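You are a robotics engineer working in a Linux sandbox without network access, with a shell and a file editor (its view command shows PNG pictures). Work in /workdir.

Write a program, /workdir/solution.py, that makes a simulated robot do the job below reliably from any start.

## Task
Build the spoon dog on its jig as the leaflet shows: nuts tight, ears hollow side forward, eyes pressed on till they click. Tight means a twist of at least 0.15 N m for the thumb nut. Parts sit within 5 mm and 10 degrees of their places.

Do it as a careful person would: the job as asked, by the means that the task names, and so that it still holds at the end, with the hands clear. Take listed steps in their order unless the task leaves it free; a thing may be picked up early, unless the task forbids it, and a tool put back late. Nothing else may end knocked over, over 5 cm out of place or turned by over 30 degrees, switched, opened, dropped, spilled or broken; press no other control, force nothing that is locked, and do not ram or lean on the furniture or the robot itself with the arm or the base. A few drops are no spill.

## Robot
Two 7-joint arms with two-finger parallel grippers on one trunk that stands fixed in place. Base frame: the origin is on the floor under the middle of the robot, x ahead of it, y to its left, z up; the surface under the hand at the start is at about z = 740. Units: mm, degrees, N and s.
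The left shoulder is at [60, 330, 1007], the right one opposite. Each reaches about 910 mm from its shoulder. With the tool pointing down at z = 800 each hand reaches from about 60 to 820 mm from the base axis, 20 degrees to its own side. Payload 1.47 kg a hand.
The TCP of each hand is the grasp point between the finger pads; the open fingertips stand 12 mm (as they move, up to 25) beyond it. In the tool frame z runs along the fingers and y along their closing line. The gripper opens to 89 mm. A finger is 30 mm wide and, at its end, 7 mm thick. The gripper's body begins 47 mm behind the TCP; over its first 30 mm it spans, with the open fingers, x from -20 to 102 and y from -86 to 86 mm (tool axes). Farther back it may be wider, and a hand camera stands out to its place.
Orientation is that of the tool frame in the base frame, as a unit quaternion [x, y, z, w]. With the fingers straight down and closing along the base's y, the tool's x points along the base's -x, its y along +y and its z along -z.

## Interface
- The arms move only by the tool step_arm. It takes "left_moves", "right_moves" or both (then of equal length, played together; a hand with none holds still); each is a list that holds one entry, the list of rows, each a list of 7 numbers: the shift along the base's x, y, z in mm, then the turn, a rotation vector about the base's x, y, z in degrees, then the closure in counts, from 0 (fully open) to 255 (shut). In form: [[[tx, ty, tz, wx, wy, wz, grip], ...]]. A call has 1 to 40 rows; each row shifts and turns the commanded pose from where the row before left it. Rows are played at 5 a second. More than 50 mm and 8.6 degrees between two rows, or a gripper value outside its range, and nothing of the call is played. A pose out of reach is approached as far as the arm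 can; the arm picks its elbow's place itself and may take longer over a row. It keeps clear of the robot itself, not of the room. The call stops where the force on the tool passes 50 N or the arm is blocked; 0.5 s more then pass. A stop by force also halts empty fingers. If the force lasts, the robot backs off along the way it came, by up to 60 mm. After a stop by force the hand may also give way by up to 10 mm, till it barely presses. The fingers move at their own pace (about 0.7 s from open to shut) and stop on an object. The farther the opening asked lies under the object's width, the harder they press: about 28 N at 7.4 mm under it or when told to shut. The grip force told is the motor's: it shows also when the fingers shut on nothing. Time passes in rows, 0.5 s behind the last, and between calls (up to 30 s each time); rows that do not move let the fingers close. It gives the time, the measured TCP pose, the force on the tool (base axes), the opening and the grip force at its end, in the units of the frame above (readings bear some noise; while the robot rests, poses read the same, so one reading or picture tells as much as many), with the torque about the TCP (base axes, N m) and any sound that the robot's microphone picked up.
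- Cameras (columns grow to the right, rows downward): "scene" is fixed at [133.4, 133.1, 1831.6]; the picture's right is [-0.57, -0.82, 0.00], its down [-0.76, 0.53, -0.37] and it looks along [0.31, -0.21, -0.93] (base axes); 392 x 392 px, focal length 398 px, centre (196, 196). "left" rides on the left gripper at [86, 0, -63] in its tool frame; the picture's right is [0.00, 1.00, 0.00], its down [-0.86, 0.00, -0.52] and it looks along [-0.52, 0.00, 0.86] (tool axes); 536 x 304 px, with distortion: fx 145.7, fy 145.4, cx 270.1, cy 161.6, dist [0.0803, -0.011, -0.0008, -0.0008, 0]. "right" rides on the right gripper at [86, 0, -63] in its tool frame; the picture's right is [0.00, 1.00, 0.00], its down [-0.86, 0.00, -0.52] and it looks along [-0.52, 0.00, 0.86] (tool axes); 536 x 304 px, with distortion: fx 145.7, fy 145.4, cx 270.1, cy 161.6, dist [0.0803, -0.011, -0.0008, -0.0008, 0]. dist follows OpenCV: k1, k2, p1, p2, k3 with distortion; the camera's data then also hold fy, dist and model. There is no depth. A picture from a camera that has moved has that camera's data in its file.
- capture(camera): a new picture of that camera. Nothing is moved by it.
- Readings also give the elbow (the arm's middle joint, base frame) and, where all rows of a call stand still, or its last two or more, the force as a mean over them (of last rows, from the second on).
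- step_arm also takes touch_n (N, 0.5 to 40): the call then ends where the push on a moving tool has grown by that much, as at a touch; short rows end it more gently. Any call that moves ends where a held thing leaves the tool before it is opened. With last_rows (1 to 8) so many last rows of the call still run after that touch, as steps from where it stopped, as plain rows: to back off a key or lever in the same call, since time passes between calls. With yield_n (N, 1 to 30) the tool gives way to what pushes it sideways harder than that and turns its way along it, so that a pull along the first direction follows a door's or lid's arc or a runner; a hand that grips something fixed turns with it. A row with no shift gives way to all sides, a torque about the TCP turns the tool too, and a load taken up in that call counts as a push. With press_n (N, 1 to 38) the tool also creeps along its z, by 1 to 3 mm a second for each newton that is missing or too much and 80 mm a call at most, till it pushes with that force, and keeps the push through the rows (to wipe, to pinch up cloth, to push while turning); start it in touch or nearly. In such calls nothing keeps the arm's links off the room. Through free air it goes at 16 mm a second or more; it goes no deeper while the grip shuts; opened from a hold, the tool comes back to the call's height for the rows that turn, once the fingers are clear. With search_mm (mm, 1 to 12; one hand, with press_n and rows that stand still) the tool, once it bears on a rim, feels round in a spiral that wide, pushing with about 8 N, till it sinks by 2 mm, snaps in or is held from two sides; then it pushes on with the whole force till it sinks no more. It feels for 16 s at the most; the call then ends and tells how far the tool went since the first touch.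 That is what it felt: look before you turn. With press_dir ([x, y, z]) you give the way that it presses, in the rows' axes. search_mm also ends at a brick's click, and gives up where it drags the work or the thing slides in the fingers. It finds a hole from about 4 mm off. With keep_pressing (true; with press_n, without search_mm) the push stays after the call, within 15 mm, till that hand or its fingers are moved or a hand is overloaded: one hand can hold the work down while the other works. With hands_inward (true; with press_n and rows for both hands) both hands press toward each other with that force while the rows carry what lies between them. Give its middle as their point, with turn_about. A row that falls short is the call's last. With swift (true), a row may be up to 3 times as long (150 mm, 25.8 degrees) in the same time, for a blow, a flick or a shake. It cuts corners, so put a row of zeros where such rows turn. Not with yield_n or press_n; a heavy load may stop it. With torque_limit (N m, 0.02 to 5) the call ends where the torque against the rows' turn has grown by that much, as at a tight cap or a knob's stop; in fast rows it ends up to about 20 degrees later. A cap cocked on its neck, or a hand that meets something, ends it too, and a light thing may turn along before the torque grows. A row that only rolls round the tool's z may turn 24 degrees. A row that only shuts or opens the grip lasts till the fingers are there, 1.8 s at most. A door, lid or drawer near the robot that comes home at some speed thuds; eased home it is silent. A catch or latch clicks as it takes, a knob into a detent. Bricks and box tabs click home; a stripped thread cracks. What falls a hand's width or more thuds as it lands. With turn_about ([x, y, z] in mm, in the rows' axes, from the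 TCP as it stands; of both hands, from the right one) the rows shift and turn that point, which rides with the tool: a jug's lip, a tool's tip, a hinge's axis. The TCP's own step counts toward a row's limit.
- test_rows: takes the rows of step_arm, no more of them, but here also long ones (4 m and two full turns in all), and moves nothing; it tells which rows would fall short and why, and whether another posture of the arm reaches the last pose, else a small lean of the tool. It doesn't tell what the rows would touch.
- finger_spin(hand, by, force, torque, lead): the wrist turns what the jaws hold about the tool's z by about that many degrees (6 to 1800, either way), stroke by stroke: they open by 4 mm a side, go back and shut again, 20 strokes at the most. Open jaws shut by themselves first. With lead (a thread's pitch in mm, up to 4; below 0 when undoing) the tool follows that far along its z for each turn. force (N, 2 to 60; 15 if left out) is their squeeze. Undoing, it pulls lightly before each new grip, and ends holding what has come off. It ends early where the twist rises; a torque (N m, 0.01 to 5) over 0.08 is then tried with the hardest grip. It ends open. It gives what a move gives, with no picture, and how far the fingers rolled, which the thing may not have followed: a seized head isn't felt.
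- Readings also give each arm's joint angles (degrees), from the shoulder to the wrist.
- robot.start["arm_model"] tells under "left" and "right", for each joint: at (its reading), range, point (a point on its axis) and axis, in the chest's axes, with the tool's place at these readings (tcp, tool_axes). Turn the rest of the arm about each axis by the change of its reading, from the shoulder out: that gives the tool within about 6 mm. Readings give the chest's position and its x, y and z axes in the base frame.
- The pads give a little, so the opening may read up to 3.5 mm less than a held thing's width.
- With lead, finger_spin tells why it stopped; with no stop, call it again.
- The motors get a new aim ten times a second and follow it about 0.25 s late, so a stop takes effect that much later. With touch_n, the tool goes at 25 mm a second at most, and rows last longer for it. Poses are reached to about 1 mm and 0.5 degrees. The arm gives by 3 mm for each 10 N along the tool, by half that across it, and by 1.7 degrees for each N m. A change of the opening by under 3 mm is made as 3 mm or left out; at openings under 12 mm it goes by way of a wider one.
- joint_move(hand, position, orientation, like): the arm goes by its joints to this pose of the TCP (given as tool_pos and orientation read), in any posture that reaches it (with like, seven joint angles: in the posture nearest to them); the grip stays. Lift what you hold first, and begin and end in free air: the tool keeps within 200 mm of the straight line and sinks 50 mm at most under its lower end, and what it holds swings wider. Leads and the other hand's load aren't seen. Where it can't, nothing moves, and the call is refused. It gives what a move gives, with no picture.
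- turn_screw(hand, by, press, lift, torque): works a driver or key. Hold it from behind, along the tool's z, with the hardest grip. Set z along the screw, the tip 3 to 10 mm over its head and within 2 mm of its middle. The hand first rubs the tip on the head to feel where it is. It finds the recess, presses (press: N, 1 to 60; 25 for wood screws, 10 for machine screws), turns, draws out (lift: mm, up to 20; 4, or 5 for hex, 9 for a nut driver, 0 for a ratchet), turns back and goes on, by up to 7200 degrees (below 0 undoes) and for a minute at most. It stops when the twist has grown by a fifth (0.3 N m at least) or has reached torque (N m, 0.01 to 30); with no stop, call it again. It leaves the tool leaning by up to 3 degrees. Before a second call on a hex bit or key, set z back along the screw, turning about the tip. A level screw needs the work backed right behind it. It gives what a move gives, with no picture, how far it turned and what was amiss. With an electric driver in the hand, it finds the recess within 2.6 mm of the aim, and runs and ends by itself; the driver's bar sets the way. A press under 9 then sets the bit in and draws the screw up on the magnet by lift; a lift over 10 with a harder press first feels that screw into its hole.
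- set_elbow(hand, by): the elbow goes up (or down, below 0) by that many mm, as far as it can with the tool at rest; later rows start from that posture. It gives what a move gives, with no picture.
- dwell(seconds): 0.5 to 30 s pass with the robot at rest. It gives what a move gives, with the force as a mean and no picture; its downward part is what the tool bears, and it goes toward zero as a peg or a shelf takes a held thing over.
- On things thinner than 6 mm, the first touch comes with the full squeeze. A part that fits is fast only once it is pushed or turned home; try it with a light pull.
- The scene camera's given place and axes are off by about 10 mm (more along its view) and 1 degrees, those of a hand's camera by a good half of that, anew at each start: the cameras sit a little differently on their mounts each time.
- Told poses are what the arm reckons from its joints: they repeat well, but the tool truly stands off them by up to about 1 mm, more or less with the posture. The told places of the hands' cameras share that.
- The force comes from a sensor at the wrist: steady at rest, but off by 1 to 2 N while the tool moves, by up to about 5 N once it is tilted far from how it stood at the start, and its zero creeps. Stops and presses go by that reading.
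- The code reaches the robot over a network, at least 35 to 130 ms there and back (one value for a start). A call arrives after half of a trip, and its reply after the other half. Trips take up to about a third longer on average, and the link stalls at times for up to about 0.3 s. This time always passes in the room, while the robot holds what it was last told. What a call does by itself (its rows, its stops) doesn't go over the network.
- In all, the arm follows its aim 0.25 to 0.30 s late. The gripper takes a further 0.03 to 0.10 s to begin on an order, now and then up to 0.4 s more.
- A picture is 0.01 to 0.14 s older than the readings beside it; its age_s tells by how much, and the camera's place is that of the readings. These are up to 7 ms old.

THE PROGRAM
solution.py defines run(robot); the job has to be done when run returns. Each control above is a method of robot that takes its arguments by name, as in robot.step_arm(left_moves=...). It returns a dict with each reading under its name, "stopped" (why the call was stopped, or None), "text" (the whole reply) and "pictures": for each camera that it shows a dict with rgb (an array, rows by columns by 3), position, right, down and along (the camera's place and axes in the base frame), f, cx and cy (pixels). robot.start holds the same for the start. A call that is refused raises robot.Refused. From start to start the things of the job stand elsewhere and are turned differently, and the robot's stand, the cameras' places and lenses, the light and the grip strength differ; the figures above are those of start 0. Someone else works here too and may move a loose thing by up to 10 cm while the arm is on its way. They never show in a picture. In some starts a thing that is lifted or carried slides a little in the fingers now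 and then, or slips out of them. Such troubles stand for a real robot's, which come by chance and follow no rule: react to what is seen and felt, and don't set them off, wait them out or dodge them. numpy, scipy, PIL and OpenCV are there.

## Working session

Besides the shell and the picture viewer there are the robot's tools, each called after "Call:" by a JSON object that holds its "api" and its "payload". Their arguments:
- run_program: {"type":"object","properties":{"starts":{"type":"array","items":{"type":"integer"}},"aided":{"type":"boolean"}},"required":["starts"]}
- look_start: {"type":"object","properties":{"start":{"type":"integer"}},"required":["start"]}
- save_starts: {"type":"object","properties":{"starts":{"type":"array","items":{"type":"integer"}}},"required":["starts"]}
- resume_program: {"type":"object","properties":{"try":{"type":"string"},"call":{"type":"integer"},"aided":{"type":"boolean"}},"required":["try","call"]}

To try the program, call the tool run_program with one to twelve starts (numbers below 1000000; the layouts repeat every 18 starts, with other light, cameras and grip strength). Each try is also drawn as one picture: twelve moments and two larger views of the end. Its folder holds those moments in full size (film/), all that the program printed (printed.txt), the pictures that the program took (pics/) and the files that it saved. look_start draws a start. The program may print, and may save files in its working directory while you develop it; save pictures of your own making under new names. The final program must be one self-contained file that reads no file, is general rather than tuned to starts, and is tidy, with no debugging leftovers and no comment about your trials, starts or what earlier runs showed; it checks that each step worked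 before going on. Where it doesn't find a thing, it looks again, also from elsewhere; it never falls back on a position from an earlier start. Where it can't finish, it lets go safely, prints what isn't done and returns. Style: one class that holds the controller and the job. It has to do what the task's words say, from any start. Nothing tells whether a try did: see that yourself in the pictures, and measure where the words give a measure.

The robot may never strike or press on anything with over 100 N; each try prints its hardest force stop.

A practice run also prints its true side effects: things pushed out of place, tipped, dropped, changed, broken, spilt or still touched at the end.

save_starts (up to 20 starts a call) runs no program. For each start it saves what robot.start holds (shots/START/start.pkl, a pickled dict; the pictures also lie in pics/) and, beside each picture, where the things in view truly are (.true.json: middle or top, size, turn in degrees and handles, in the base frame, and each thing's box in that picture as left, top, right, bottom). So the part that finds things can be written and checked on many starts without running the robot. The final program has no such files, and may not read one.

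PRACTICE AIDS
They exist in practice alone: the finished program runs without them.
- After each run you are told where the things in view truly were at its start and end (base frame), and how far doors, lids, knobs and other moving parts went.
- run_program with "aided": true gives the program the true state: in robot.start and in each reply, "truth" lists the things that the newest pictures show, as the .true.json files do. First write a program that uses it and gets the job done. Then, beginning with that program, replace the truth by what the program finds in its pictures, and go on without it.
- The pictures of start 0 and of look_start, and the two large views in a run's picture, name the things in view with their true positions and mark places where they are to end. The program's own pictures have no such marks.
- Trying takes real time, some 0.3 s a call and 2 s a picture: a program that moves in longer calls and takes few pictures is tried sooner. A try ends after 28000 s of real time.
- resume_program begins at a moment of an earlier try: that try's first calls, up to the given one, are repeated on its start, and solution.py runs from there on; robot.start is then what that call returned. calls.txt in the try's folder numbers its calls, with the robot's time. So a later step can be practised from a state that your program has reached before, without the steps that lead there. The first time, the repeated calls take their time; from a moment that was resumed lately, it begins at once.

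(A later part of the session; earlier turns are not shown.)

```bash
cd /workdir && cat harness.py solution.py rs ck.py lg; cat src/c_hand.py
```

```text
import sys,pickle,time,traceback,os
sys.path.insert(0,'/workdir')
from dog import *
np.set_printoptions(precision=1,suppress=True,linewidth=200)
KINDS={k.name:k for k in (JIG,LEAFLET,SPOON_BOARD,FITTINGS_BOARD,SPINE,*LEGS.values(),NUT,EYE,SPACER,TAIL,TONGUE,SKULL,EAR)}
def fmt(x):
    if isinstance(x,(float,np.floating)): return '%.2f'%x
    if isinstance(x,np.ndarray): return '['+' '.join('%.1f'%v if abs(v)<100 else '%.0f'%v for v in x.ravel())+']'
    if isinstance(x,(list,tuple)): return '('+' '.join(fmt(v) for v in x)+')'
    return str(x)
class Dev(SpoonDog):
    def __init__(s,robot,resume=None):
        s.log=open('log.txt','w',buffering=1); s.pics=[]; s.tag=''; s.n=0; s.np=0; s.start=robot.start; s.resumed=bool(resume); s.last=False
        if resume:
            c=pickle.load(open(resume,'rb')); now=dict(robot.start); robot.start={**c['start'],**now}; s.start=robot.start
        super().__init__(robot)
        if resume:
            s.n=c['n']; s.mounts.update(c['mounts']); s.grip=c['grip']; s.unexplored=0.0; s.readings={**c['readings'],**now}
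            for name,extra in c['things']:
                t=make_thing(KINDS[name],np.eye(4)); vars(t).update(extra); s.things.append(t)
            s.jig=s.things[0]
            for h,i in c['held'].items(): s.held[h]=None if i is None else s.things[i]
            for st,i in zip(s.steps,c['done']): st.thing=None if i is None else s.things[i]; st.fast=i is not None
    def checkpoint(s):
        ix=lambda t:s.things.index(t) if t in s.things else None
        pickle.dump(dict(n=s.n,start={k:v for k,v in s.start.items() if k in('arm_model','chest position')},mounts=s.mounts,grip=s.grip,
          readings={k:v for k,v in s.readings.items() if k not in('pictures',)},
          things=[(t.name,{k:v for k,v in vars(t).items() if k not in vars(t.kind) and k!='kind'}) for t in s.things],
          held={h:ix(t) for h,t in s.held.items()},done=[ix(st.thing) for st in s.steps]),open(f'c{s.n}.pkl','wb'))
    def note(s,*w):
        print('[%d t%.0f c%.0f p%d]'%(s.n,s.readings['clock'],time.process_time(),s.np),*[fmt(x) for x in w],file=s.log)
    def call(s,control,**a):
        s.n+=1
        r=super().call(control,**a)
        s.truth=r.get('truth')
        if r.get('stopped') and 'touch_n' not in a: s.note('stopped',control,r['stopped'])
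        if 'left_tool_pos' in r or 'right_tool_pos' in r:
            with open('calls.log','a') as f: print(s.n,control,{k:v for k,v in a.items() if not k.endswith('_moves')},repr(r.get('text'))[:1500],file=f)
        return r
    def picture(s,hand):
        p=super().picture(hand); q=Record(**vars(p)); q.n=s.n; q.truth=s.truth; q.tag=s.tag; q.world=[(t.name,t.pose.copy()) for t in s.things]; q.load=q.load.astype(np.float16)
        q.held={h:(t.name,t.in_hand.copy()) for h,t in s.held.items() if t}
        os.makedirs('p',exist_ok=True); pickle.dump(q,open(f'p/{s.np}.pkl','wb')); s.np+=1; return p
    def do(s,step):
        if s.resumed and step.thing and step.fast and not s.last: return
        s.checkpoint(); s.note('=====',step.name); s.tag=step.name
        return super().do(step)
    def prepare(s):
        if not s.resumed: super().prepare()
    def last_look(s):
        s.last=True; s.checkpoint(); s.note('===== last look'); super().last_look()
    def measure_hold(s,hand,pictures):
        r=super().measure_hold(hand,pictures); s.versus(s.held[hand]); return r
    def look_closely(s,thing):
        super().look_closely(thing); s.versus(thing)
    def versus(s,t):
        tr=[x for x in (s.truth or []) if t.name.split()[-1] in x['name'] and 'board' not in x['name']] if isinstance(s.truth,list) else []
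        if tr:
            x=min(tr,key=lambda x:norm(middle_of(t)-x['centre'])); s.note('   truth',middle_of(t)-x['centre'],'tilt',angle(t.pose[:3,2],Z),x.get('tilt'))
    def plan(s,things,step):
        s.checkpoint()
        return super().plan(things,step)
    def mount(s,step,way):
        s.checkpoint(); s.note('--- mount')
        return super().mount(step,way)
def guarded(d,f):
    try: f(d)
    except Exception: print(traceback.format_exc()[-160:]); d.note(traceback.format_exc())
    d.note('END')
import sys
sys.path.insert(0,'/workdir')
RESUME=None
def run(robot):
    from harness import Dev,guarded
    guarded(Dev(robot,RESUME),lambda d:d.build())
#!/bin/bash
# rs RUN CALL : build and point solution.py at that checkpoint (no args: from the start)
cd /workdir; python3 build.py
if [ -z "$1" ]; then sed -i "s|^RESUME=.*|RESUME=None|" solution.py; else ls runs/$1/c$2.pkl && sed -i "s|^RESUME=.*|RESUME='/workdir/runs/$1/c$2.pkl'|" solution.py; fi
from harness import *
import os
def load(path):
    path=os.path.abspath(path); os.chdir('/workdir/tmp')
    d=Dev(Record(start={}),path); os.chdir('/workdir'); d.checkpoint=lambda:None
    d.step=next((s for s in d.steps if not s.thing),None)
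    return d
def wstr(w): return '%s %s c%.1f w%.1f tip%s z%s y%s'%(w.hand[0],w.then,w.cost,w.width,fmt(apply(w.tool,finger_tip(w.width)*Z)),fmt(w.tool[:3,2]),fmt(w.tool[:3,1]))
def pic(run,i):
    p=pickle.load(open(f'/workdir/runs/{run}/p/{i}.pkl','rb')); p.load=p.load.astype(float); return p
def world(p): return [make_thing(KINDS[n],T) for n,T in p.world]
#!/bin/bash
# lg run from_call [n]
grep "^\[" runs/$1/log.txt | awk -v a=${2:-0} '{n=substr($1,2)+0; if(n>=a)print}' | sed 's/ t[0-9]* c[0-9]*//' | cut -c1-${W:-170} | grep -v "${X:-over \|--- mount\|====}" | head -${3:-60}


# ---------------------------------------------------------------- the hand

OPEN = 88.9
BOTH_FINGERS = (np.eye(4), turn(Z, 180))


def finger_tip(gap):
    """How far the fingertips stand beyond the TCP."""
    return np.sqrt(56.3 ** 2 - ((gap - 17) / 2) ** 2) - 31.6


def counts(gap):
    return float(np.clip(255 * (1 - gap / OPEN), 0, 255))


def finger_mesh(gap):
    tip, inner = finger_tip(gap) - 0.3, gap / 2
    pad = block([(29.4, 7.2, tip - 40), (29.4, 7.2, tip - 1.5), (26.4, 7.2, tip)], 0, inner + 3.6)
    finger = join(pad, box((-7.6, 7.6), (inner + 1, inner + 13.6), (tip - 42, tip - 10)))
    return join(*(moved(side, finger) for side in BOTH_FINGERS))


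@functools.lru_cache(maxsize=None)
def finger_screen(gap, pads=True):
    """The triangles with which a hand hides things from its camera."""
    tip, inner = finger_tip(gap), gap / 2
    finger = box((-16, 16), (inner - 2, inner + 24), (tip - 56, tip - 34))
    if pads:
        finger = join(finger, box((-15.7, 15.7), (inner - 0.5, inner + 8), (tip - 42, tip + 0.7)),
                      box((-8.6, 8.6), (inner + 1, inner + 14.6), (tip - 42, tip - 9)))
    return join(*(moved(side, finger) for side in BOTH_FINGERS)).faces


def hand_boxes(gap):
    """The low and high corners of boxes that hold the half of the hand at y > 0, with room to spare
    round all but the finger."""
    tip, inner = finger_tip(gap), gap / 2
    boxes = np.array([[-15, inner, tip - 42, 15, inner + 7.3, tip],
                      [-8, inner, tip - 42, 8, inner + 13.7, tip - 10],
                      [-18, -1, tip - 58, 18, inner + 25, tip - 39],
                      [-22, -1, -105, 22, min(inner + 54, 92), tip - 50],
                      [-40, -1, -155, 40, 56, -43],
                      [30, -1, -122, 110, 21, -53],
                      [-57, -1, -127, 0, 30, -70],
                      [-52, -1, -265, 52, 52, -150]], np.float32)
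    return boxes[:, :3], boxes[:, 3:]


def hand_distance(points, gap):
    """How far points in the tool's axes are from the hand; below zero inside it."""
    low, high = hand_boxes(gap)
    points = np.array(points, np.float32)
    points[:, 1] = np.abs(points[:, 1])
    nearest = np.full(len(points), np.inf, np.float32)
    for a, b in zip(low, high):
        out = np.maximum(a - points, points - b)
        over = np.maximum(out, 0)
        depth = np.maximum(np.maximum(out[:, 0], out[:, 1]), out[:, 2])
        nearest = np.minimum(nearest, np.sqrt(np.einsum("ij,ij->i", over, over)) + np.minimum(depth, 0))
    return nearest


def hand_clearance(tools, gap, points, most=25.0):
    """For each tool pose, how near the hand comes to any of the points."""
    clear = np.full(len(tools), most)
    if not len(points) or not len(tools):
        return clear
    low, high = hand_boxes(gap)
    low, high = low.min(0) - most, high.max(0) + most
    low[1] = -high[1]
    points = points.astype(np.float32)
    for group in np.array_split(np.arange(len(tools)), len(tools) * len(points) // 400000 + 1):
        local = apply(inv(tools[group]).astype(np.float32), points)
        inside = np.ones(local.shape[:2], bool)
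        for axis in range(3):
            inside &= (local[..., axis] > low[axis]) & (local[..., axis] < high[axis])
        np.minimum.at(clear, group[np.nonzero(inside)[0]], hand_distance(local[inside], gap))
    return clear


@functools.lru_cache(maxsize=None)
def hand_points(gap):
    """Points along the edges of the hand's boxes."""
    points = []
    for number, (low, high) in enumerate(zip(*hand_boxes(gap))):
        steps = np.ceil((high - low) / (6 if number < 2 else 16)).astype(int)
        nodes = np.array(list(itertools.product(*(range(count + 1) for count in steps))))
        points.append(low + (high - low) * nodes[(nodes % steps == 0).sum(1) > 1] / steps)
    points = np.concatenate(points)
    return np.concatenate([points, points * [1, -1, 1]])


# ---------------------------------------------------------------- the arm

REST_POSTURE = np.array([-25.0, -30, 0, 125, 0, 85, 0])
TRUNK = np.array([[70.0, y, z] for y in range(-150, 151, 30) for z in range(700, 1100, 30)])
LINK_BALLS = [(1, 3, 0.0, 85), (1, 3, 0.35, 80), (1, 3, 0.7, 85), (3, 5, 0.0, 100), (3, 5, 0.25, 85),
              (3, 5, 0.5, 85), (3, 5, 0.75, 90), (3, 5, 1.0, 90), (5, 6, 0.7, 70), (5, 6, 1.0, 55)]


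def make_arm(model, chest):
    axis = unit(model["axis"])
    cross = np.cross(axis[:, None], np.eye(3)).transpose(0, 2, 1)
    rotation = Rotation.from_matrix(np.transpose(model["tool_axes"])).as_matrix()
    return Record(axis=axis, cross=cross, cross2=cross @ cross, point=np.add(model["point"], chest),
                  at=np.array(model["at"], float), limits=np.array(model["range"], float).T,
                  tool=pose(rotation, np.add(model["tcp"], chest)))


def forward(arm, joints):
    """The tool's pose and each joint's place and axis, for a stack of postures."""
    change = np.radians(joints - arm.at)[..., None, None]
    turns = np.eye(3) + np.sin(change) * arm.cross + (1 - np.cos(change)) * arm.cross2
    rotation, place = np.tile(np.eye(3), (len(joints), 1, 1)), 0.0
    points, axes = np.empty((2, len(joints), 7, 3))
    for number in range(7):
        points[:, number], axes[:, number] = rotation @ arm.point[number] + place, rotation @ arm.axis[number]
        rotation = rotation @ turns[:, number]
        place = points[:, number] - rotation @ arm.point[number]
    tools = np.tile(np.eye(4), (len(joints), 1, 1))
    tools[:, :3, :3], tools[:, :3, 3] = rotation @ arm.tool[:3, :3], rotation @ arm.tool[:3, 3] + place
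    return tools, points, axes


def inverse(arm, tools, seed=None, steps=24):
    """Elbow-up postures for a stack of tool poses, and how awkward each is (infinite out of reach)."""
    low, high = arm.limits.copy()
    low[3] = 32
    if seed is None:
        wrist = tools[:, :3, 3] - 250 * tools[:, :3, 2] - arm.point[0]
        seed = np.tile([0.0, 10, 0, 105, 0, 60, 0], (len(tools), 1))
        seed[:, 0] = np.degrees(np.arctan2(wrist[:, 1], wrist[:, 0])) * arm.axis[0, 2]
    joints = np.array(np.broadcast_to(seed, (len(tools), 7)))
    for step in range(steps + 1):
        now, points, axes = forward(arm, joints)
        off = Rotation.from_matrix(tools[:, :3, :3] @ now[:, :3, :3].transpose(0, 2, 1)).as_rotvec()
        miss = np.hstack([(tools[:, :3, 3] - now[:, :3, 3]) / 300, off])[..., None]
        if step == steps:
            break
        gain = np.concatenate([np.cross(axes, now[:, None, :3, 3] - points) / 300, axes], 2)
        ease = -0.2 * ((2 * joints - low - high) / (high - low)) ** 9 - np.radians(joints) * [0, 0, 0.1, 0, 0.03, 0, 0]
        ease = ease[..., None] * (3 < step < steps - 5)
        firmness = gain.transpose(0, 2, 1) @ gain + 1e-3 * np.eye(6)
        change = (ease + gain @ np.linalg.solve(firmness, miss - gain.transpose(0, 2, 1) @ ease))[..., 0]
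        roll = change[:, 6]
        change[:, :6] /= np.maximum(1, np.abs(change[:, :6]).max(1, keepdims=True) / 0.5)
        if step == 0:
            change[:, :6] *= np.abs(roll[:, None]) < 0.5
        joints += np.degrees(change)
        joints[:, 6] = (joints[:, 6] + 180) % 360 - 180
        joints = np.clip(joints, low + 1, high - 1)
    room = np.minimum(joints - low, high - joints).min(1)
    awkward = 2 * (np.maximum(0, 30 - room) / 22) ** 2 + (joints[:, 2] / 60) ** 2 + (joints[:, 4] / 110) ** 2
    return joints, np.where((norm(miss[..., 0]) < 0.004) & (room > 8), awkward, np.inf)


def link_balls(arm, joints):
    """The middles and radii of balls that hold the arm's links."""
    points = forward(arm, joints)[1]
    middles = [points[:, a] * (1 - share) + points[:, b] * share for a, b, share, _ in LINK_BALLS]
    return np.stack(middles, 1), np.array([radius for *_, radius in LINK_BALLS])


def rows_along(tools, grip, stride, swing=8.0):
    """Rows for step_arm that lead through the poses in steps of at most that many mm and degrees."""
    tools = np.array(tools)
    turns = Rotation.from_matrix(tools[:, :3, :3])
    length = np.maximum(norm(np.diff(tools[:, :3, 3], axis=0)) / stride,
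                        np.degrees((turns[1:] * turns[:-1].inv()).magnitude()) / swing)
    marks = np.concatenate([[0], np.cumsum(length + 1e-6)])
    stops = np.linspace(0, marks[-1], int(marks[-1]) + 2)
    places = np.column_stack([np.interp(stops, marks, tools[:, axis, 3]) for axis in range(3)])
    turns = Slerp(marks, turns)(stops)
    steps = np.hstack([np.diff(places, axis=0), (turns[1:] * turns[:-1].inv()).as_rotvec(degrees=True)])
    return [[*step, grip] for step in steps.tolist()]
```

```bash
cd /workdir && cat src/f_find.py
```

```text
# ---------------------------------------------------------------- finding things

CELL = 2.5
GROUND = np.stack(np.meshgrid(np.arange(130, 1080, CELL), np.arange(-580, 800, CELL), indexing="ij"), -1)


def ground_at(height):
    return np.dstack([GROUND, np.full(GROUND.shape[:2], height)])


def in_sight(picture):
    """The pixels that show the room and not the camera's own hand."""
    mask = np.ones(picture.rgb.shape[:2], np.uint8)
    corners = pixels(picture, apply(inv(picture.mounts[picture.hand]), finger_screen(picture.gap)))
    for triangle in corners[(corners > -999).all((1, 2))]:
        cv2.fillConvexPoly(mask, np.int32(triangle), 0)
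    mask[:3] = 0
    mask[int(pixels(picture, apply(inv(picture.mounts[picture.hand]), np.array([[35.0, 0, -44]])))[0, 1]):] = 0
    return cv2.erode(mask, np.ones((7, 7), np.uint8))


def blend(pictures, maps, points):
    """The mean of the pictures' maps at points in the room, the nearer cameras counting more."""
    total, weight = 0.0, 0.0
    for picture, image in zip(pictures, maps):
        spots = project(picture, points)
        seen = in_frame(picture, spots) * sample(in_sight(picture), spots, cv2.INTER_NEAREST)
        seen = seen * (300 / norm(points - camera(picture)[:3, 3])) ** 2
        total, weight = total + seen * sample(image, spots), weight + seen
    return (total / (weight + 0.05)).astype(np.float32)


def colours(picture):
    """Each pixel's blue against its red, its green against both, and its brightness, as logarithms."""
    red, green, blue = np.log(cv2.GaussianBlur(picture.rgb.astype(np.float32), (0, 0), 0.6) + 6).transpose(2, 0, 1)
    return np.dstack([blue - red, green - (red + blue) / 2, (red + green + blue) / 3])


def best_slab(image, extent, headings, border=15.0):
    """Where, and how well, a rectangle covers the high parts of a map of the ground and little else."""
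    (x0, x1), (y0, y1) = extent
    half = int((np.abs(extent).max() * 1.45 + border) / CELL)
    around = np.dstack([*np.mgrid[-half:half + 1, -half:half + 1] * CELL, np.zeros((2 * half + 1,) * 2)])
    best = (-np.inf, None)
    for degrees in headings:
        x, y, _ = apply(turn(Z, -degrees), around).transpose(2, 0, 1)
        out = np.max([x0 - x, x - x1, y0 - y, y - y1], 0)
        inner, outer = out < 0, (out >= 0) & (out < border)
        match = cv2.filter2D(image, -1, np.float32(inner / inner.sum() - 0.5 * outer / outer.sum()),
                             borderType=cv2.BORDER_CONSTANT)
        at = np.unravel_index(match.argmax(), match.shape)
        if match[at] > best[0]:
            best = (float(match[at]), shift(*GROUND[at], 0) @ turn(Z, degrees))
    return best


def table_colour(picture):
    """The usual colour of the blue table top in a picture."""
    colour = colours(picture)[::2, ::2].reshape(-1, 3)
    return np.median(colour[colour[:, 0] > 0.6 * np.percentile(colour[:, 0], 92)], 0)


def find_jig(pictures):
    """The pose of the dark plate on the blue table, or None."""
    maps = []
    for picture in pictures:
        colour, table = colours(picture), table_colour(picture)
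        blue = (colour[..., 0] / table[0]).clip(0, 1)
        dark = (np.abs(colour[..., 0]) < 0.4 * table[0]) & (colour[..., 2] < table[2] + 0.15)
        maps.append(np.float32(dark - 2 * (blue > 0.6)))
    match, T = best_slab(blend(pictures, maps, ground_at(TABLE + 12)), PLATE, range(-96, -83, 3))
    return shift(0, 0, TABLE + 12) @ T if match > 0.7 else None


def find_leaflet(pictures, jig):
    """The pose of the white sheet that leans behind the jig."""
    white = []
    for picture in pictures:
        colour, table = colours(picture), table_colour(picture)
        white.append(np.float32((np.abs(colour[..., 0]) < 0.4 * table[0]) & (colour[..., 2] > table[2] + 0.2)))
    start = shift(jig.pose[0, 3] + 120, jig.pose[1, 3] - 13, TABLE)
    across = np.linspace(-205, 205, 21)
    lean = turn(Y, 32)
    inner = apply(lean, np.array([[0, y, z] for y in across for z in (4, 10, 16, 40)]
                                 + [[0, y, z] for y in (-205, -200, 200, 205) for z in range(20, 160, 14)]))
    outer = np.array([[x, y, 0] for y in across for x in (-5, -12)])
    outer = np.vstack([outer, apply(lean, np.array([[0, y, z] for y in (-216, 216) for z in range(20, 160, 10)]))])

    def poses(guesses):
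        return np.array([start @ shift(x, y, 0) @ turn(Z, degrees) for x, y, degrees in guesses])

    def merit(guesses):
        T = poses(guesses)
        return blend(pictures, white, apply(T, inner)).mean(1) - blend(pictures, white, apply(T, outer)).mean(1)

    return poses([climb(merit, np.array([30.0, 45.0, 5.0]), 500, 5)])[0]


def on_table(points, jig, margin=0.0):
    (x0, x1), (y0, y1) = TABLE_TOP
    x, y = points[..., 0] - jig.pose[0, 3], points[..., 1] - jig.pose[1, 3]
    return (x > x0 + margin) & (x < x1 - margin) & (y > y0 + margin) & (y < y1 - margin)


def on_slab(points, thing, margin=0.0):
    (x0, x1), (y0, y1) = thing.slab
    x, y, _ = np.moveaxis(apply(inv(thing.pose), points), -1, 0)
    return (x > x0 + margin) & (x < x1 - margin) & (y > y0 + margin) & (y < y1 - margin)


def nearest_pictures(pictures, body, count):
    """The pictures that show most of a body."""
    points = apply(body.pose, body.points[::len(body.points) // 30 + 1])
    worth = []
    for picture in pictures:
        spots = project(picture, points)
        seen = in_frame(picture, spots) * sample(in_sight(picture), spots[None], cv2.INTER_NEAREST)[0]
        worth.append((seen / norm(points - camera(picture)[:3, 3])).mean())
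    return [pictures[number] for number in np.argsort(worth)[::-1][:count] if worth[number] > 0]


def find_board(pictures, kind, jig, known):
    """The wooden board of that kind on the table, beside the known ones, or None."""
    maps = []
    for picture in pictures:
        colour = colours(picture)
        maps.append(np.float32(colour[..., 0] < -0.35) - (colour[..., 0] > 0.2))
    ground = ground_at(TABLE + 10)
    free = np.all([on_table(ground, jig, -30)] + [~on_slab(ground, board, -5) for board in known], 0)
    match, T = best_slab(np.where(free, blend(pictures, maps, ground), np.float32(-1)), kind.slab, range(-120, -59, 2))
    if match < 0.7:
        return None
    board = make_thing(kind, shift(0, 0, TABLE + 10) @ T)
    board.score = fit(nearest_pictures(pictures, board, 5), board, np.array([3, 3, 0.03, 0.01, 0.01, 1.5]))
    return board if board.score > 0.2 else None


def drawn(picture, shapes):
    """The pixels on and close to convex shapes that are given by their corners in the picture."""
    mask = np.zeros(picture.rgb.shape[:2], np.uint8)
    for corners in shapes:
        if corners.min() > -999:
            cv2.fillConvexPoly(mask, np.int32(corners + 0.5), 1)
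    return cv2.dilate(mask, cv2.getStructuringElement(cv2.MORPH_ELLIPSE, (5, 5)))


def covered(picture, things):
    """The pixels that these things take up, all but the level tops of slabs."""
    shapes = []
    for thing in things:
        faces = apply(thing.pose, thing.mesh.faces)
        if thing.slab:
            faces = faces[(thing.mesh.faces[..., 2].max(1) > 1) | ~on_slab(faces, thing, -1).all(1)]
        if thing.kind is not LEAFLET:
            shapes += list(project(picture, faces))
        elif ((spots := project(picture, apply(thing.pose, thing.points))) > -999).any():
            shapes.append(cv2.convexHull(np.float32(spots[spots[:, 0] > -999])))
    return drawn(picture, shapes)


def surfaces(picture, jig, things):
    """For each pixel, 1 where the bare table should show, 2 and more for the slabs' tops, else 0."""
    height, width = picture.rgb.shape[:2]
    ways = rays(picture, np.mgrid[:width, :height].T).reshape(height, width, 3)
    eye = camera(picture)[:3, 3]
    ways = ways / np.maximum(-ways[..., 2:], 0.02)
    on_ground = eye + ways * (eye[2] - TABLE)
    label = on_table(on_ground, jig, 3).astype(np.uint8)
    for number, slab in enumerate(thing for thing in things if thing.slab):
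        on_top = eye + ways * (eye[2] - slab.pose[2, 3])
        label[on_slab(on_ground, slab, -1) | on_slab(on_top, slab, -1)] = 0
        label[on_slab(on_top, slab, 1)] = 2 + number
    patch = np.ones((3, 3), np.uint8)
    return label * (cv2.dilate(label, patch) == cv2.erode(label, patch)) * in_sight(picture) * (1 - covered(picture, things))


def clues(picture, jig, things):
    """For each pixel, how much it looks like steel, brass or black that the known things don't account for,
    and whether that can be told at all."""
    label, colour = surfaces(picture, jig, things), colours(picture)
    usual = colour.copy()
    for number in np.unique(label[label > 0]):
        part = label == number
        plain = np.float32(part & (norm((colour - np.median(colour[part], 0)) * [1, 2, 0.4]) < 0.2))
        sums = cv2.blur(np.dstack([colour * plain[..., None], plain]), (31, 31))[part]
        usual[part] = (sums[:, :3] + 0.02 * np.median(colour[part], 0)) / (sums[:, 3:] + 0.02)
    blue, green, light = np.moveaxis(colour - usual, -1, 0)
    brass = np.minimum(-colour[..., 0] - 0.55, -blue - 0.12) / 0.25
    steel = (np.maximum(np.hypot(blue, 1.5 * green), 0.9 * light) - 0.12) / 0.25
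    steel[drawn(picture, project(picture, apply(jig.pose, jig.mesh.edges[jig.mesh.painted]))) > 0] = 0.3
    black = np.minimum((-light - 0.15) / 0.35, (colour[..., 0] + 0.6) / 0.25)
    copper = np.minimum(-0.2 * colour[..., 0] - colour[..., 1] - 0.07, -0.2 * blue - green - 0.04) / 0.08
    maps = np.dstack([steel.clip(0, 1) * (1 - 0.7 * brass.clip(0, 1)), np.maximum(brass, copper), black, label])
    return (maps.clip(0, 1) * (label > 0)[..., None]).astype(np.float32)


def occupancy(pictures, jig, things, low, high):
    """For each cell of a box in the room, how much the pictures agree that a new thing of each colour is there."""
    axes = [np.arange(a, b, CELL, dtype=np.float32) for a, b in zip(low, high)]
    cells = np.stack(np.meshgrid(*axes, indexing="ij"), -1)
    total = np.zeros((*cells.shape[:3], 4), np.float32)
    for picture in pictures:
        maps, view = clues(picture, jig, things), np.float32(inv(camera(picture)))
        near = np.nonzero(norm(cells[:, :, 0] - np.float32(camera(picture)[:3, 3])) < 420)
        for part in np.array_split(np.transpose(near), len(near[0]) // 8000 + 1) if len(near[0]) else ():
            points = apply(view, cells[tuple(part.T)])
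            spots = pixels(picture, points)
            weight = in_frame(picture, spots) * 250 ** 2 / np.maximum(np.einsum("ijk,ijk->ij", points, points), 150 ** 2)
            total[tuple(part.T)] += sample(maps, spots) * weight[..., None]
    return Record(low=np.array(low, float), share=np.moveaxis(total[..., :3] / (total[..., 3:] + 0.35), -1, 0).copy())


def filled(volume, colour, points):
    """The share of agreeing pictures at points in the room."""
    cells = np.moveaxis((points - volume.low) / CELL, -1, 0)
    return map_coordinates(volume.share[colour], cells, order=1)


def apart(kind, first, second):
    """How far a shape's points lie from where they are in another pose, likes taken as the same."""
    points = kind.points[::len(kind.points) // 40 + 1]
    return norm(apply(first @ kind.likes, points) - apply(second, points)).mean(1).min()


def distinct(kind, rated, count, least):
    """The best of rated poses that differ from each other."""
    chosen = []
    for value, T in sorted(rated, key=lambda guess: -guess[0])[:60 * count]:
        if len(chosen) < count and all(apart(kind, T, earlier) > least for _, earlier in chosen):
            chosen.append((value, T))
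    return chosen


def floor_under(points, things, margin=-3.0):
    """The height of the table, or of a slab on it, under points."""
    height = np.full(points.shape[:-1], TABLE)
    for thing in things:
        if thing.slab:
            height[on_slab(points, thing, margin)] = thing.pose[2, 3]
    return height


def rough_poses(kind, volume, things, count):
    """The poses in which a shape, lying on the floor, fills most of what the pictures agree on."""
    share = volume.share[kind.colour]
    spread = kind.points[np.unique(np.round(kind.points / (0.06 * kind.radius + 2)), axis=0, return_index=True)[1]]
    spread = np.random.default_rng(0).permutation(spread)[:150]
    anchor = spread[norm(spread[:, None] - spread).clip(0, 12).sum(1).argmin()]
    padded, rated = np.pad(share, 1), []
    for rest in kind.rests:
        rise = TABLE + apply(rest, anchor)[2] - volume.low[2]
        layers = slice(int(max(0, rise - 3) / CELL), int((rise + 17) / CELL) + 1)
        cells = np.argwhere(share[:, :, layers] > 0.35) + [0, 0, layers.start]
        cells = np.int32(cells[np.argsort(-share[tuple(cells.T)])[:8000:1 + len(cells) // 3000]])
        for yaw in range(0, 360, int(np.clip(250 / kind.radius, 4, 30))) if len(cells) else ():
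            T = pose((turn(Z, yaw) @ rest)[:3, :3])
            steps, kept = np.int32(np.round(apply(T, spread - anchor) / CELL)) + 1, cells
            for used, keep in ((14, 120), (len(steps), 3)):
                at = (kept[:, None] + steps[:used]).clip(0, np.int32(padded.shape) - 1)
                merit = padded[at[..., 0], at[..., 1], at[..., 2]].mean(1)
                best = np.argsort(-merit)[:keep]
                kept = kept[best]
            rated += [(value, shift(volume.low + cell * CELL) @ T @ shift(-anchor))
                      for value, cell in zip(merit[best], kept)]
    rated = [closer_pose(kind, volume, things, T, spread) for _, T in distinct(kind, rated, 3 * count, 0.25 * kind.radius + 4)]
    return [T for share, T in distinct(kind, rated, count, 0.1 * kind.radius + 3) if share > 0.33]


def closer_pose(kind, volume, things, T, spread):
    """How well a shape fills the volume in the best pose near that one, and that pose."""
    middle = apply(T, kind.middle)

    def poses(guesses):
        result = np.tile(np.eye(4), (len(guesses), 1, 1))
        result[:, :3, :3], result[:, :3, 3] = Rotation.from_rotvec(guesses[:, 3:], degrees=True).as_matrix(), middle + guesses[:, :3]
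        return result @ shift(-middle) @ T

    def merit(guesses):
        points = apply(poses(guesses), spread)
        height = (points[..., 2] - floor_under(points, things)).min(1)
        return filled(volume, kind.colour, points).mean(1) - 0.02 * np.maximum(np.abs(height - 0.5) - 2, 0)

    best = climb(merit, np.array([3, 3, 4, 5, 5, 5]), 120, 5)[None]
    return merit(best)[0], poses(best)[0]


def set_down(thing, things):
    """Raises or lowers a thing onto the floor."""
    points = apply(thing.pose, thing.points)
    under = points[norm((points - points.mean(0))[:, :2]) < 30]
    lowest = points[points[:, 2] < points[:, 2].min() + 1]
    thing.pose[2, 3] += np.median(floor_under(lowest if len(lowest) > 8 else under, things)) - points[:, 2].min()


def stands(thing):
    """Whether a thing is upright or upside down on a broad base, and so level."""
    return abs(thing.pose[2, 2]) > 0.99 and thing.kind in STEADY


def levelled(T, point):
    """A nearly upright or upside-down pose, made exactly so about one of its points."""
    up, middle = T[:3, 2] * np.sign(T[2, 2]), apply(T, point)
    return shift(middle) @ turn(np.cross(up, Z), angle(up, Z)) @ shift(-middle) @ T


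def afloat(thing, things):
    """How far a thing would have to sink before it rests on something, or reaches into the floor."""
    points = apply(thing.pose, thing.points)
    others = np.concatenate([apply(each.pose, each.points) for each in things if each is not thing])
    slopes = np.array(list(itertools.product((-0.16, -0.08, 0, 0.08, 0.16), repeat=2)))
    heights = points[:, 2] - floor_under(points, things) + slopes @ (points - points.mean(0))[:, :2].T
    above = min(heights.min(1).max(), 3 * cKDTree(others).query(points, distance_upper_bound=12)[0].min() - 2)
    return max(above, (floor_under(points, things, 2.0) - points[:, 2]).max())


def tried(pictures, kind, T, things):
    """A thing fitted from a rough pose, with the score of that fit."""
    thing = make_thing(kind, T)
    doubt = np.array([2, 2, 2, 4, 4, 3])
    if stands(thing):
        thing.pose = levelled(T, kind.middle)
        set_down(thing, things)
        doubt = np.array([2.5, 2.5, 0.7, 0.3, 0.3, 3])
    elif len(kind.likes) > 1:
        doubt = np.array([2, 2, 1, 6, 6, 10])
    thing.score = fit(nearest_pictures(pictures, thing, 5), thing, doubt, things)
    thing.score -= 0.04 * np.clip(afloat(thing, things) - 2, 0, 6)
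    points = apply(thing.pose, thing.points)
    height = (points[:, 2] - floor_under(points, things, 2.0)).min()
    thing.pose[2, 3] -= height * (height < 2)
    return thing


def small_things(pictures, kind, volume, things, count, sure):
    """For each spot of a small round kind's colour, the thing of that kind that fits there best. It is taken
    to be upright where that gives a score above `sure`."""
    size = kind.radius / CELL
    places = volume.low + CELL * np.moveaxis(np.mgrid[:volume.share.shape[1], :volume.share.shape[2], :1][..., 0], 0, -1)
    places[..., 2] = floor_under(places, things) + 1.3 * kind.middle[2]
    share = filled(volume, kind.colour, places)
    spots = gaussian_filter(share, 0.4 * size) - gaussian_filter(share, 1.5 * size)
    peaks = (spots == maximum_filter(spots, int(3 * size))) & (spots > 0.08)
    places = places[peaks][np.argsort(-spots[peaks])[:count + 6]]

    def best_at(place, rests):
        fitted = []
        for rest in rests:
            for yaw in range(0, 360, 360 if abs(rest[2, 2]) > 0.99 else 30):
                thing = make_thing(kind, turn(Z, yaw) @ rest)
                thing.pose[:3, 3] += place - middle_of(thing)
                set_down(thing, things)
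                fitted.append(tried(pictures, kind, thing.pose, things))
        return max(fitted, key=lambda thing: thing.score)

    result = [best_at(place, kind.rests[:1]) for place in places]
    if sum(thing.score > sure for thing in result) < count and len(kind.rests) > 1:
        for place, upright in list(zip(places, result))[:count + 1]:
            if upright.score <= sure:
                result.append(best_at(place, kind.rests[1:4]))
                result[-1].score -= 0.03
    return result


def find_parts(pictures, jig, things, kinds, low, high, lowest_score, sure=0.58):
    """Things of these kinds (one for each time a kind is named) in a box of the room, as far as they are found,
    and the doubtful finds."""
    volume, found, wanted = occupancy(pictures, jig, things, low, high), [], list(kinds)
    for least in (0.48, lowest_score):
        rated, doubtful = [], []
        for kind in {kind.name: kind for kind in wanted}.values():
            if len(kind.likes) > 1:
                rated += small_things(pictures, kind, volume, things + found, wanted.count(kind), sure)
            else:
                rated += [tried(pictures, kind, T, things + found) for T in rough_poses(kind, volume, things, 6)]
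        for thing in sorted(rated, key=lambda thing: -thing.score):
            points = apply(thing.pose, thing.points)
            taken = [apply(each.pose, each.points) for each in things + found]
            overlap = (cKDTree(np.concatenate(taken)).query(points, distance_upper_bound=3)[0] < 3).mean()
            if overlap > 0.25 or thing.kind not in wanted:
                continue
            if thing.score < least:
                doubtful.append(thing)
            else:
                wanted.remove(thing.kind)
                found.append(thing)
                near = np.zeros(volume.share.shape[1:], bool)
                near[tuple(np.int32((points - volume.low) / CELL + 0.5).clip(0, np.array(near.shape) - 1).T)] = True
                volume.share[:, maximum_filter(near, 7)] = 0
    return found, doubtful


def reconsidered(pictures, jig, thing, others):
    """A thing in the pose, of all that it may have about its place, that the pictures bear out best."""
    reach = 25 + 1.7 * thing.radius
    low, high = (np.append(middle_of(thing)[:2] + side * reach, TABLE + rise) for side, rise in ((-1, -2), (1, TALLEST_PART + 16)))
    found = find_parts(pictures, jig, others, [thing.kind], low, high, 0.27, 1.0)[0]
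    best = max([tried(pictures, thing.kind, thing.pose, others)] + found, key=lambda thing: thing.score)
    long = np.linalg.eigh(np.cov(thing.points.T))[1][:, 2]
    way, guesses = best.pose[:3, :3] @ long, []
    for rest, flip in itertools.product(thing.rests if len(thing.likes) == 1 else (), (0, 180)):
        lies = rest[:3, :3] @ long
        guess = make_thing(thing.kind, turn(Z, flip + np.degrees(np.arctan2(way[1], way[0]) - np.arctan2(lies[1], lies[0]))) @ rest)
        guess.pose[:3, 3] += middle_of(best) - middle_of(guess)
        set_down(guess, others)
        guesses.append(tried(pictures, thing.kind, tried(pictures, thing.kind, guess.pose, others).pose, others))
    return max([best] + guesses, key=lambda thing: thing.score)
```

```bash
cd /workdir && cat mock.py; cat ed.py; cp -r src bak/src_ctx7a
```

```text
"""Kinematic stand-in for the robot, to catch program errors offline."""
import sys,pickle,json
sys.path.insert(0,'/workdir')
from dog import *
import dog
def truth(s):
    things={}
    for c in ('scene','left','right'):
        for t in json.load(open(f'/workdir/shots/{s}/pics/000_{c}.true.json'))['things']: things[(t['name'],tuple(t['centre']))]=t
    return list(things.values())
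class Mock:
    class Refused(Exception): pass
    def __init__(s,n,world=None):
        s.start=pickle.load(open(f'/workdir/shots/{n}/start.pkl','rb')); s.start['truth']=truth(n); s.st=dict(s.start)
        s.arm={h:make_arm(s.start['arm_model'][h],s.start['chest position']) for h in HANDS}
        s.q={h:np.array(s.start[h+'_joint angles']) for h in HANDS}; s.T={h:forward(s.arm[h],s.q[h][None])[0][0] for h in HANDS}
        s.gap={h:OPEN for h in HANDS}; s.clock=0; rng=np.random.default_rng(n)
        s.mounts={h:MOUNT@twist(rng.normal(size=6)*[4,4,6,.008,.008,.008]) for h in HANDS}
        tg=[t for t in s.start['truth'] if t['name']=='spoon tongue'][0]['centre']
        J=shift(tg[0]+72,tg[1]-292,752)@turn(Z,-90)
        s.world=[make_thing(JIG,J),make_thing(LEAFLET,shift(J[0,3]+120,J[1,3]-13,740))]
        from harness import KINDS
        s.world=[make_thing(KINDS[k],T) for k,T in pickle.load(open(f'/workdir/tmp/w_{n}.pkl','rb'))]
        s.world[0].pose=shift(*s.world[0].pose[:2,3],752)@turn(Z,-90)
        for t in s.world:
            t.by={}
            if t.kind in (NUT,EYE,*LEGS.values()): set_down(t,s.world)
        s.steps=leaflet_steps(); s.rng=rng; s.said=set(); s.force={h:[0,0,0] for h in HANDS}
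        s.cache={}; s.start.update(s.read())
    def read(s,stopped=None):
        r=dict(clock=s.clock,stopped=stopped,text='')
        for h in HANDS:
            r.update({h+'_tool_pos':s.T[h][:3,3].tolist(),h+'_orientation':Rotation.from_matrix(s.T[h][:3,:3]).as_quat().tolist(),h+'_joint angles':s.q[h].tolist(),h+'_finger_gap':s.gap[h],h+'_ft_force':[0,0,0],h+'_ft_torque':[0,0,0],h+'_gripper_force':0})
        return r
    def test_rows(s,**k): return {}
    def say(s,*w):
        if w[:3] not in s.said: s.said.add(w[:3]); print('MOCK t%.0f'%s.clock,*w,file=open('log.txt','a') if 0 else sys.stdout)
    def seat(s,t):
        best=None
        for st in s.steps:
            sup=[x for x in s.world if x.kind is st.support][0]
            if st.kind is t.kind and (st.support is JIG or sup.placed):
                G=sup.pose@st.seat; ref=np.array([[0,0,0.],[100,0,0]]) if t.kind is SPINE else np.array([[0,0,100.]]) if 'leg' in t.name else np.zeros((1,3))
                P=min((apply(t.pose@L,ref)-apply(G,ref) for L in t.likes[::24]),key=lambda d:abs(d[0,2])); e=norm(P[:,:2]).max()
                if e<6 and P[0,2]<st.entry+1 and P[0,2]>-8: best=(st,G,e,P[0,2])
        return best
    def row(s,h,r,k):
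        for t in s.world:
            if h in t.by and len(t.by)==1:
                t.pose=s.T[h]@t.by[h]; z=s.seat(t); deep=0
                if z: deep=(z[0].entry if z[2]>1.3 else z[0].entry-2 if z[0].finish!='rest' and not k.get('press_n') else 0)-z[3]
                elif 'touch_n' in k: P=apply(t.pose,t.points); deep=(floor_under(P,s.world)-P[:,2]).max()
                if deep>0:
                    s.T[h][2,3]+=deep; t.pose=s.T[h]@t.by[h]
                    if z: s.say('contact',z[0].name,round(z[2],1))
                    if 'touch_n' in k: return 'touch'
        for t in s.world:
            if h not in t.by and norm(middle_of(t)-s.T[h][:3,3])<400:
                d=hand_clearance(s.T[h][None],s.gap[h],apply(t.pose,t.points),2.)[0]
                if d<-1.2: s.say('COLLISION',h,t.name,round(d,1))
    def fingers(s,h,gap):
        held=[t for t in s.world if h in t.by]
        if held and gap<s.gap[h]+.5: return
        if held:
            t=held[0]; del t.by[h]; z=s.seat(t)
            if not t.by:
                if z and z[3]<z[0].entry-1: t.pose=z[1].copy(); t.placed=True; s.say('placed',z[0].name)
                else: p=t.pose[2,3]; set_down(t,s.world); s.say('released',t.name,round(p-t.pose[2,3],1))
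        elif gap<s.gap[h]-.5:
            tip=finger_tip(20)
            for t in [t for t in s.world if not t.slab]:
                P=apply(inv(s.T[h])@t.pose,t.points); P=P[(abs(P[:,0])<15)&(P[:,2]<tip)&(P[:,2]>tip-42)&(abs(P[:,1])<s.gap[h]/2)]
                if len(P) and np.ptp(P[:,1])>gap:
                    if not t.placed and not t.by: t.pose=s.T[h]@shift(0,-(P[:,1].max()+P[:,1].min())/2,0)@inv(s.T[h])@t.pose
                    t.by[h]=inv(s.T[h])@t.pose; s.gap[h]=max(np.ptp(P[:,1])-.5,.5); return
        s.gap[h]=gap
    def dwell(s,seconds): s.clock+=seconds; return s.read()
    def finger_spin(s,hand,**k):
        t=[t for t in s.world if hand in t.by][0]; z=s.seat(t); s.T[hand][2,3]-=z[3]; t.pose=s.T[hand]@t.by[hand]; s.fingers(hand,s.gap[hand]+8); return {**s.read('torque asked for'),'fingers rolled':2000}
    def step_arm(s,**k):
        stop=None
        for h in HANDS:
            if h+'_moves' not in k: continue
            rows=k[h+'_moves'][0]; assert 1<=len(rows)<=40; json.dumps(k)
            for r in rows:
                assert norm(r[:3])<=50 and norm(r[3:6])<=8.6 and 0<=r[6]<=255,r
            for r in rows:
                T=s.T[h].copy(); T[:3,3]+=r[:3]; T[2,3]-=bool(k.get('press_n')); T[:3,:3]=Rotation.from_rotvec(r[3:6],degrees=True).as_matrix()@T[:3,:3]
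                s.clock+=.2; s.T[h]=T; s.fingers(h,OPEN*(1-r[6]/255)); stop=s.row(h,r,k)
                if stop: break
            q,c=inverse(s.arm[h],s.T[h][None]); s.q[h]=q[0]
            if norm(forward(s.arm[h],q)[0][0,:3,3]-s.T[h][:3,3])>5: print('MOCK: unreachable',h,s.T[h][:3,3])
        s.clock+=1; return {**s.read(stop),'heard':'snap' if k.get('press_n',0)>24 else None}
    def capture(s,camera):
        h=camera; C=s.T[h]@MOUNT
        shot=dict(position=C[:3,3],right=C[:3,0],down=C[:3,1],along=C[:3,2],f=145.7,fy=145.4,cx=270.1,cy=161.6,dist=[.0803,-.011,-.0008,-.0008,0],rgb=np.zeros((304,536,3),np.uint8))
        p=make_picture(shot,h,s.gap[h],s.mounts); C=dog.camera(p); K=2
        if 'rays' not in s.cache:
            g=np.stack(np.meshgrid(np.arange(536*K),np.arange(304*K)),-1).reshape(-1,2); s.cache['rays']=np.float32(rays(p,(g+.5)/K-.5)@C[:3,:3])
        d=s.cache['rays']@np.float32(C[:3,:3].T); o=np.float32(C[:3,3]); im=np.tile(np.uint8([120,118,112]),(len(d),1))
        def hit(z):
            t=(z-o[2])/np.minimum(d[:,2],-1e-6); return o[:2]+d[:,:2]*t[:,None]
        P=hit(740); J=s.world[0].pose[:3,3]; im[(P[:,0]>J[0]-245)&(P[:,0]<J[0]+310)&(abs(P[:,1]-J[1]+13)<462)]=(40,68,100)
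        for t in s.world:
            if t.slab:
                for z,k in ((743,.6),(747,.6),(t.pose[2,3],1)):
                    L=(hit(np.float32(z))-np.float32(t.pose[:2,3]))@np.float32(t.pose[:2,:2]); (x0,x1),(y0,y1)=t.slab
                    im[(L[:,0]>x0)&(L[:,0]<x1)&(L[:,1]>y0)&(L[:,1]<y1)]=np.array((48,48,50) if t.name=='jig' else (170,130,75))*k
        im=np.ascontiguousarray(im.reshape(304*K,536*K,3)); V=inv(C); px=lambda P:np.int32(((pixels(p,P)+.5)*K-.5)*8)
        for x,y in FOOT_MARKS:
            e=px(apply(V@s.world[0].pose,circle(48)*[35,19.55,0]+[x,y,0]))
            if e.min()>-7000: cv2.polylines(im,[e],True,(170,170,160),2,cv2.LINE_8,3)
        F=[];col=[]
        COL={'leaflet':(200,200,195),'nut':(190,150,40),'eye':(15,15,15),'tongue':(190,110,70),'jig':(90,95,105),'finger':(25,25,25),'spoon board':(170,130,75),'fittings board':(170,130,75),'spacer':(90,90,95)}
        for t in s.world+[Record(name='finger',mesh=finger_mesh(s.gap[x]),pose=s.T[x],slab=None) for x in HANDS]:
            key=(t.name,s.gap[h] if t.name=='finger' else 0)
            if key not in s.cache or t.name=='finger':
                f=t.mesh.faces
                if t.slab: f=f[f[...,2].max(1)>1]
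                for _ in range(12):
                    l=norm(f-np.roll(f,-1,1)); big=l.max(1)>(40 if t.name=='leaflet' else 14)
                    if not big.any(): break
                    b=f[big]; k=l[big].argmax(1); i=np.arange(len(b)); a,bb,c=b[i,k],b[i,(k+1)%3],b[i,(k+2)%3]; m=(a+bb)/2
                    f=np.concatenate([f[~big],np.stack([a,m,c],1),np.stack([m,bb,c],1)])
                s.cache[key]=f
            f=apply(V@t.pose,s.cache[key]); n=unit(np.cross(f[:,1]-f[:,0],f[:,2]-f[:,0])); keep=(n*f[:,0]).sum(1)<0
            F.append(f[keep]); col.append(np.array(COL.get(t.name,(170,172,178)))*(.72+.28*n[keep]@(V[:3,:3]@unit([-.3,.2,1])))[:,None])
        F=np.concatenate(F); col=np.concatenate(col); U=px(F); ok=(U>-7000).all((1,2))
        for i in np.argsort(-norm(F.mean(1))):
            if ok[i]: cv2.fillConvexPoly(im,U[i],col[i].tolist(),cv2.LINE_8,3)
        im=cv2.GaussianBlur(cv2.resize(im,(536,304),interpolation=cv2.INTER_AREA).astype(np.float32),(0,0),.6)+np.random.normal(size=(304,536,3))*1.5
        shot['rgb']=im.clip(0,255).astype(np.uint8); return dict(pictures={h:shot},stopped=None,text='')
if __name__=='__main__':
    import os,solution
    os.makedirs('/workdir/tmp/mock',exist_ok=True); os.chdir('/workdir/tmp/mock')
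    for n in sys.argv[1:]:
        os.makedirs(f'/workdir/tmp/mock/{n}',exist_ok=True); os.chdir(f'/workdir/tmp/mock/{n}'); os.system('rm -rf *'); solution.run(Mock(int(n)))
def sub(f,a,b):
    f='/workdir/src/'+f; s=open(f).read(); assert s.count(a)==1,(f,s.count(a),a); open(f,'w').write(s.replace(a,b))
def between(f,a,b,new):
    f='/workdir/src/'+f; s=open(f).read(); i=s.index(a); j=s.index(b,i+1) if b else len(s); open(f,'w').write(s[:i]+new+s[j:])
```

```bash
cd /workdir && grep -h -c "" runs/021*/log.txt | head; grep -H "TROUBLE" runs/01[3-9]*/log.txt runs/02*/log.txt | sed 's/runs\///; s/\/log.txt//; s/ t[0-9]* c[0-9]* p[0-9]*//' | grep -i "where it was\|met some\|didn't close" | head -30; ls runs/021_start0 | grep -v "^c[0-9]"; tail -5 runs/021_start0/printed.txt
```

```text
291
81
218
61
434
203
013_start1:[212] TROUBLE the right hand didn't get where it was sent: stopped in row 5 (right hand): the held thing left the tool; the commanded pose is now the measured one
014_start16:[469] TROUBLE the left hand didn't get where it was sent: it fell short
015_start0:[305] TROUBLE the fingers met something at the left hind leg
015_start2:[614] TROUBLE the left hand didn't get where it was sent: it fell short
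015_start3:[487] TROUBLE the left hand didn't get where it was sent: it fell short
015_start3:[495] TROUBLE the eye isn't where it was
015_start3:[616] TROUBLE the left hand didn't get where it was sent: it fell short
015_start3:[650] TROUBLE the left hand didn't get where it was sent: it fell short
015_start3:[662] TROUBLE the left hand didn't get where it was sent: it fell short
015_start3:[663] TROUBLE the left hand didn't get where it was sent: stopped in row 3 (left hand): the force on the tool passed its limit at 65 N (the readings are from after the stop); the commanded pose is now the measured one
015_start3:[664] TROUBLE the left hand didn't get where it was sent: it fell short
015_start3:[665] TROUBLE the left hand didn't get where it was sent: stopped in row 3 (left hand): the force on the tool passed its limit at 55 N (the readings are from after the stop); the commanded pose is now the measured one
015_start3:[686] TROUBLE the eye isn't where it was
021_start1:[118] TROUBLE the fingers met something at the spine
021_start10:[273] TROUBLE the left hand didn't get where it was sent: it fell short
021_start10:[444] TROUBLE the fingers didn't close on the left front leg
021_start10:[491] TROUBLE the left hand didn't get where it was sent: it fell short
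021_start10:[493] TROUBLE the left hand didn't get where it was sent: it fell short
021_start10:[508] TROUBLE the left front leg isn't where it was
021_start10:[632] TROUBLE the fingers didn't close on the left front leg
021_start5:[257] TROUBLE the fingers didn't close on the left hind leg
021_start5:[354] TROUBLE the fingers didn't close on the left hind leg
021_start5:[387] TROUBLE the fingers didn't close on the left hind leg
021_start5:[413] TROUBLE the fingers didn't close on the left hind leg
021_start5:[451] TROUBLE the fingers didn't close on the left hind leg
021_start5:[524] TROUBLE the spacer isn't where it was
021_start5:[582] TROUBLE the spacer isn't where it was
021_start9:[179] TROUBLE the fingers didn't close on the right front leg
calls.log
calls.txt
film
film.png
log.txt
p
pics
printed.txt
solution.py
The spoon dog is built.
```

```bash
cd /workdir && W=190 ./lg 021_start1 100 14; echo; W=190 ./lg 021_start5 505 26; echo; W=190 ./lg 021_start10 262 12
```

```text
[107 p36] closely spine 0.61 0.57 [538 279 762] up [-0.0 0.9 0.5] moved 0.81
[107 p36]    truth [0.4 -0.3 0.4] tilt 62.03 61
[107 p36] way spine left mount 6.98 width 6.10 tip [-54.0 -10.3 56.0] z [0.0 -0.7 -0.7] leans (17 45)
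[115 p39] locate spine 0.60 was 0.57 [0.4 -1.7 -0.5 -0.4 -0.2 0.7]
[117 p39] at grasp spine [0.5 0.5 -3.9] True
[118 p39] TROUBLE the fingers met something at the spine
[130 p43] found ((spine 0.61 [539 278 762]))
[140 p46] closely spine 0.61 0.60 [538 278 762] up [-0.0 0.9 0.5] moved 0.37
[140 p46]    truth [0.4 -0.9 -0.1] tilt 61.87 61
[140 p46] way spine left mount 8.62 width 6.10 tip [-54.0 -8.8 57.4] z [0.0 -0.7 -0.7] leans (17 45)
[147 p49] locate spine 0.58 was 0.60 [-0.1 -1.3 -0.4 -0.0 -0.2 0.4]
[149 p49] at grasp spine [-0.1 0.5 -2.2] True
[150 p49] closed 6.00 for 6.10 (0.30 0.20 1.60)
[158 p52] in hand spine (0.67 0.67) 1818 [-0.5 0.2 -0.4] [0.5 -0.4 -0.5]

[506 p176]   peck [-1.6 -0.7] [-2.1 -0.5 22.9]
[508 p176]   peck [1.6 -0.7] [1.3 -0.8 21.4]
[510 p176]   peck [0.7 -2.3] [1.4 -2.3 14.7]
[510 p176]   in after 5 left hind leg [1.4 -2.3 14.7]
[511 p176]   down [1.1 -2.3 -0.1] True (0.30 -1.00 0.90)
[517 p178] inspect left hind leg 0.55 307 [0.9 -2.2 0.8] [-0.1 -0.2 2.9]
[517 p178] way spacer right mount 6.41 width 18.00 tip [0.0 5.6 7.4] z [0.0 -0.5 0.9] leans (37 30)
[524 p181] locate spacer 0.14 was 0.27 [-2.0 -0.5 -6.9 5.9 6.5 0.6]
[524 p181] TROUBLE the spacer isn't where it was
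[532 p185] absent fittings board 0.33 0.65
[532 p185] absent ear 0.21 0.45
[532 p185] found ()
[538 p188] closely ear 0.47 0.52 [439 -229 781] up [-0.1 -0.0 1.0] moved 0.93
[538 p188]    truth [-0.7 0.1 0.9] tilt 6.06 6
[544 p191] closely spacer 0.59 0.35 [445 -336 756] up [0.0 -0.0 1.0] moved 3.85
[544 p191]    truth [13.8 29.9 -3.2] tilt 0.03 0
[550 p194] closely spacer 0.66 0.41 [428 -408 753] up [-0.0 0.0 1.0] moved 34.40
[550 p194]    truth [-1.4 3.2 -6.2] tilt 0.17 0
[550 p194] way spacer right mount 4.56 width 18.00 tip [0.0 -0.0 2.0] z [0.0 -0.0 -1.0] leans (0 0)
[556 p197] locate spacer 0.66 was 0.41 [2.1 -0.4 5.5 -0.1 -0.1 1.7]
[558 p197] at grasp spacer [-0.3 -0.2 0.4] False
[559 p197] closed 17.60 for 18.00 (0.10 -0.90 0.10)
[566 p200] in hand spacer (0.54 0.64) 156 [-0.2 -0.1 -0.2] [-0.6 1.8 0.2]
[566 p200]    truth [-0.6 -1.0 -0.8] tilt 2.01 0
[566 p200] align spine 0.58 1369 [1.2 0.5 0.5 0.0 -0.0 0.1]
[569 p200]   peck [0.0 0.0] [0.1 0.1 6.9]

[262 p89] closely left front leg 0.70 0.59 [631 263 812] up [-0.1 0.1 1.0] moved 1.45
[262 p89]    truth [2.5 -1.4 0.8] tilt 9.04 7
[262 p89] way left front leg left mount 7.55 width 15.70 tip [-8.1 8.1 105] z [0.0 -0.0 -1.0] leans (9 0)
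[269 p92] locate left front leg 0.66 was 0.59 [-0.2 0.6 -0.3 0.0 -1.4 0.8]
[271 p92] at grasp left front leg [0.5 -0.1 -0.3] False
[272 p92] closed 14.80 for 15.70 (-0.20 0.30 -0.20)
[273 p92] TROUBLE the left hand didn't get where it was sent: it fell short
[274 p92] stopped step_arm stopped in row 4 (left hand): the held thing left the tool; the commanded pose is now the measured one
[274 p92] TROUBLE the left front leg slipped out of the fingers
[282 p96] absent nut 0.42 0.73
[282 p96] found ()
[307 p108] found ((nut 0.67 [512 21.0 759]))
```

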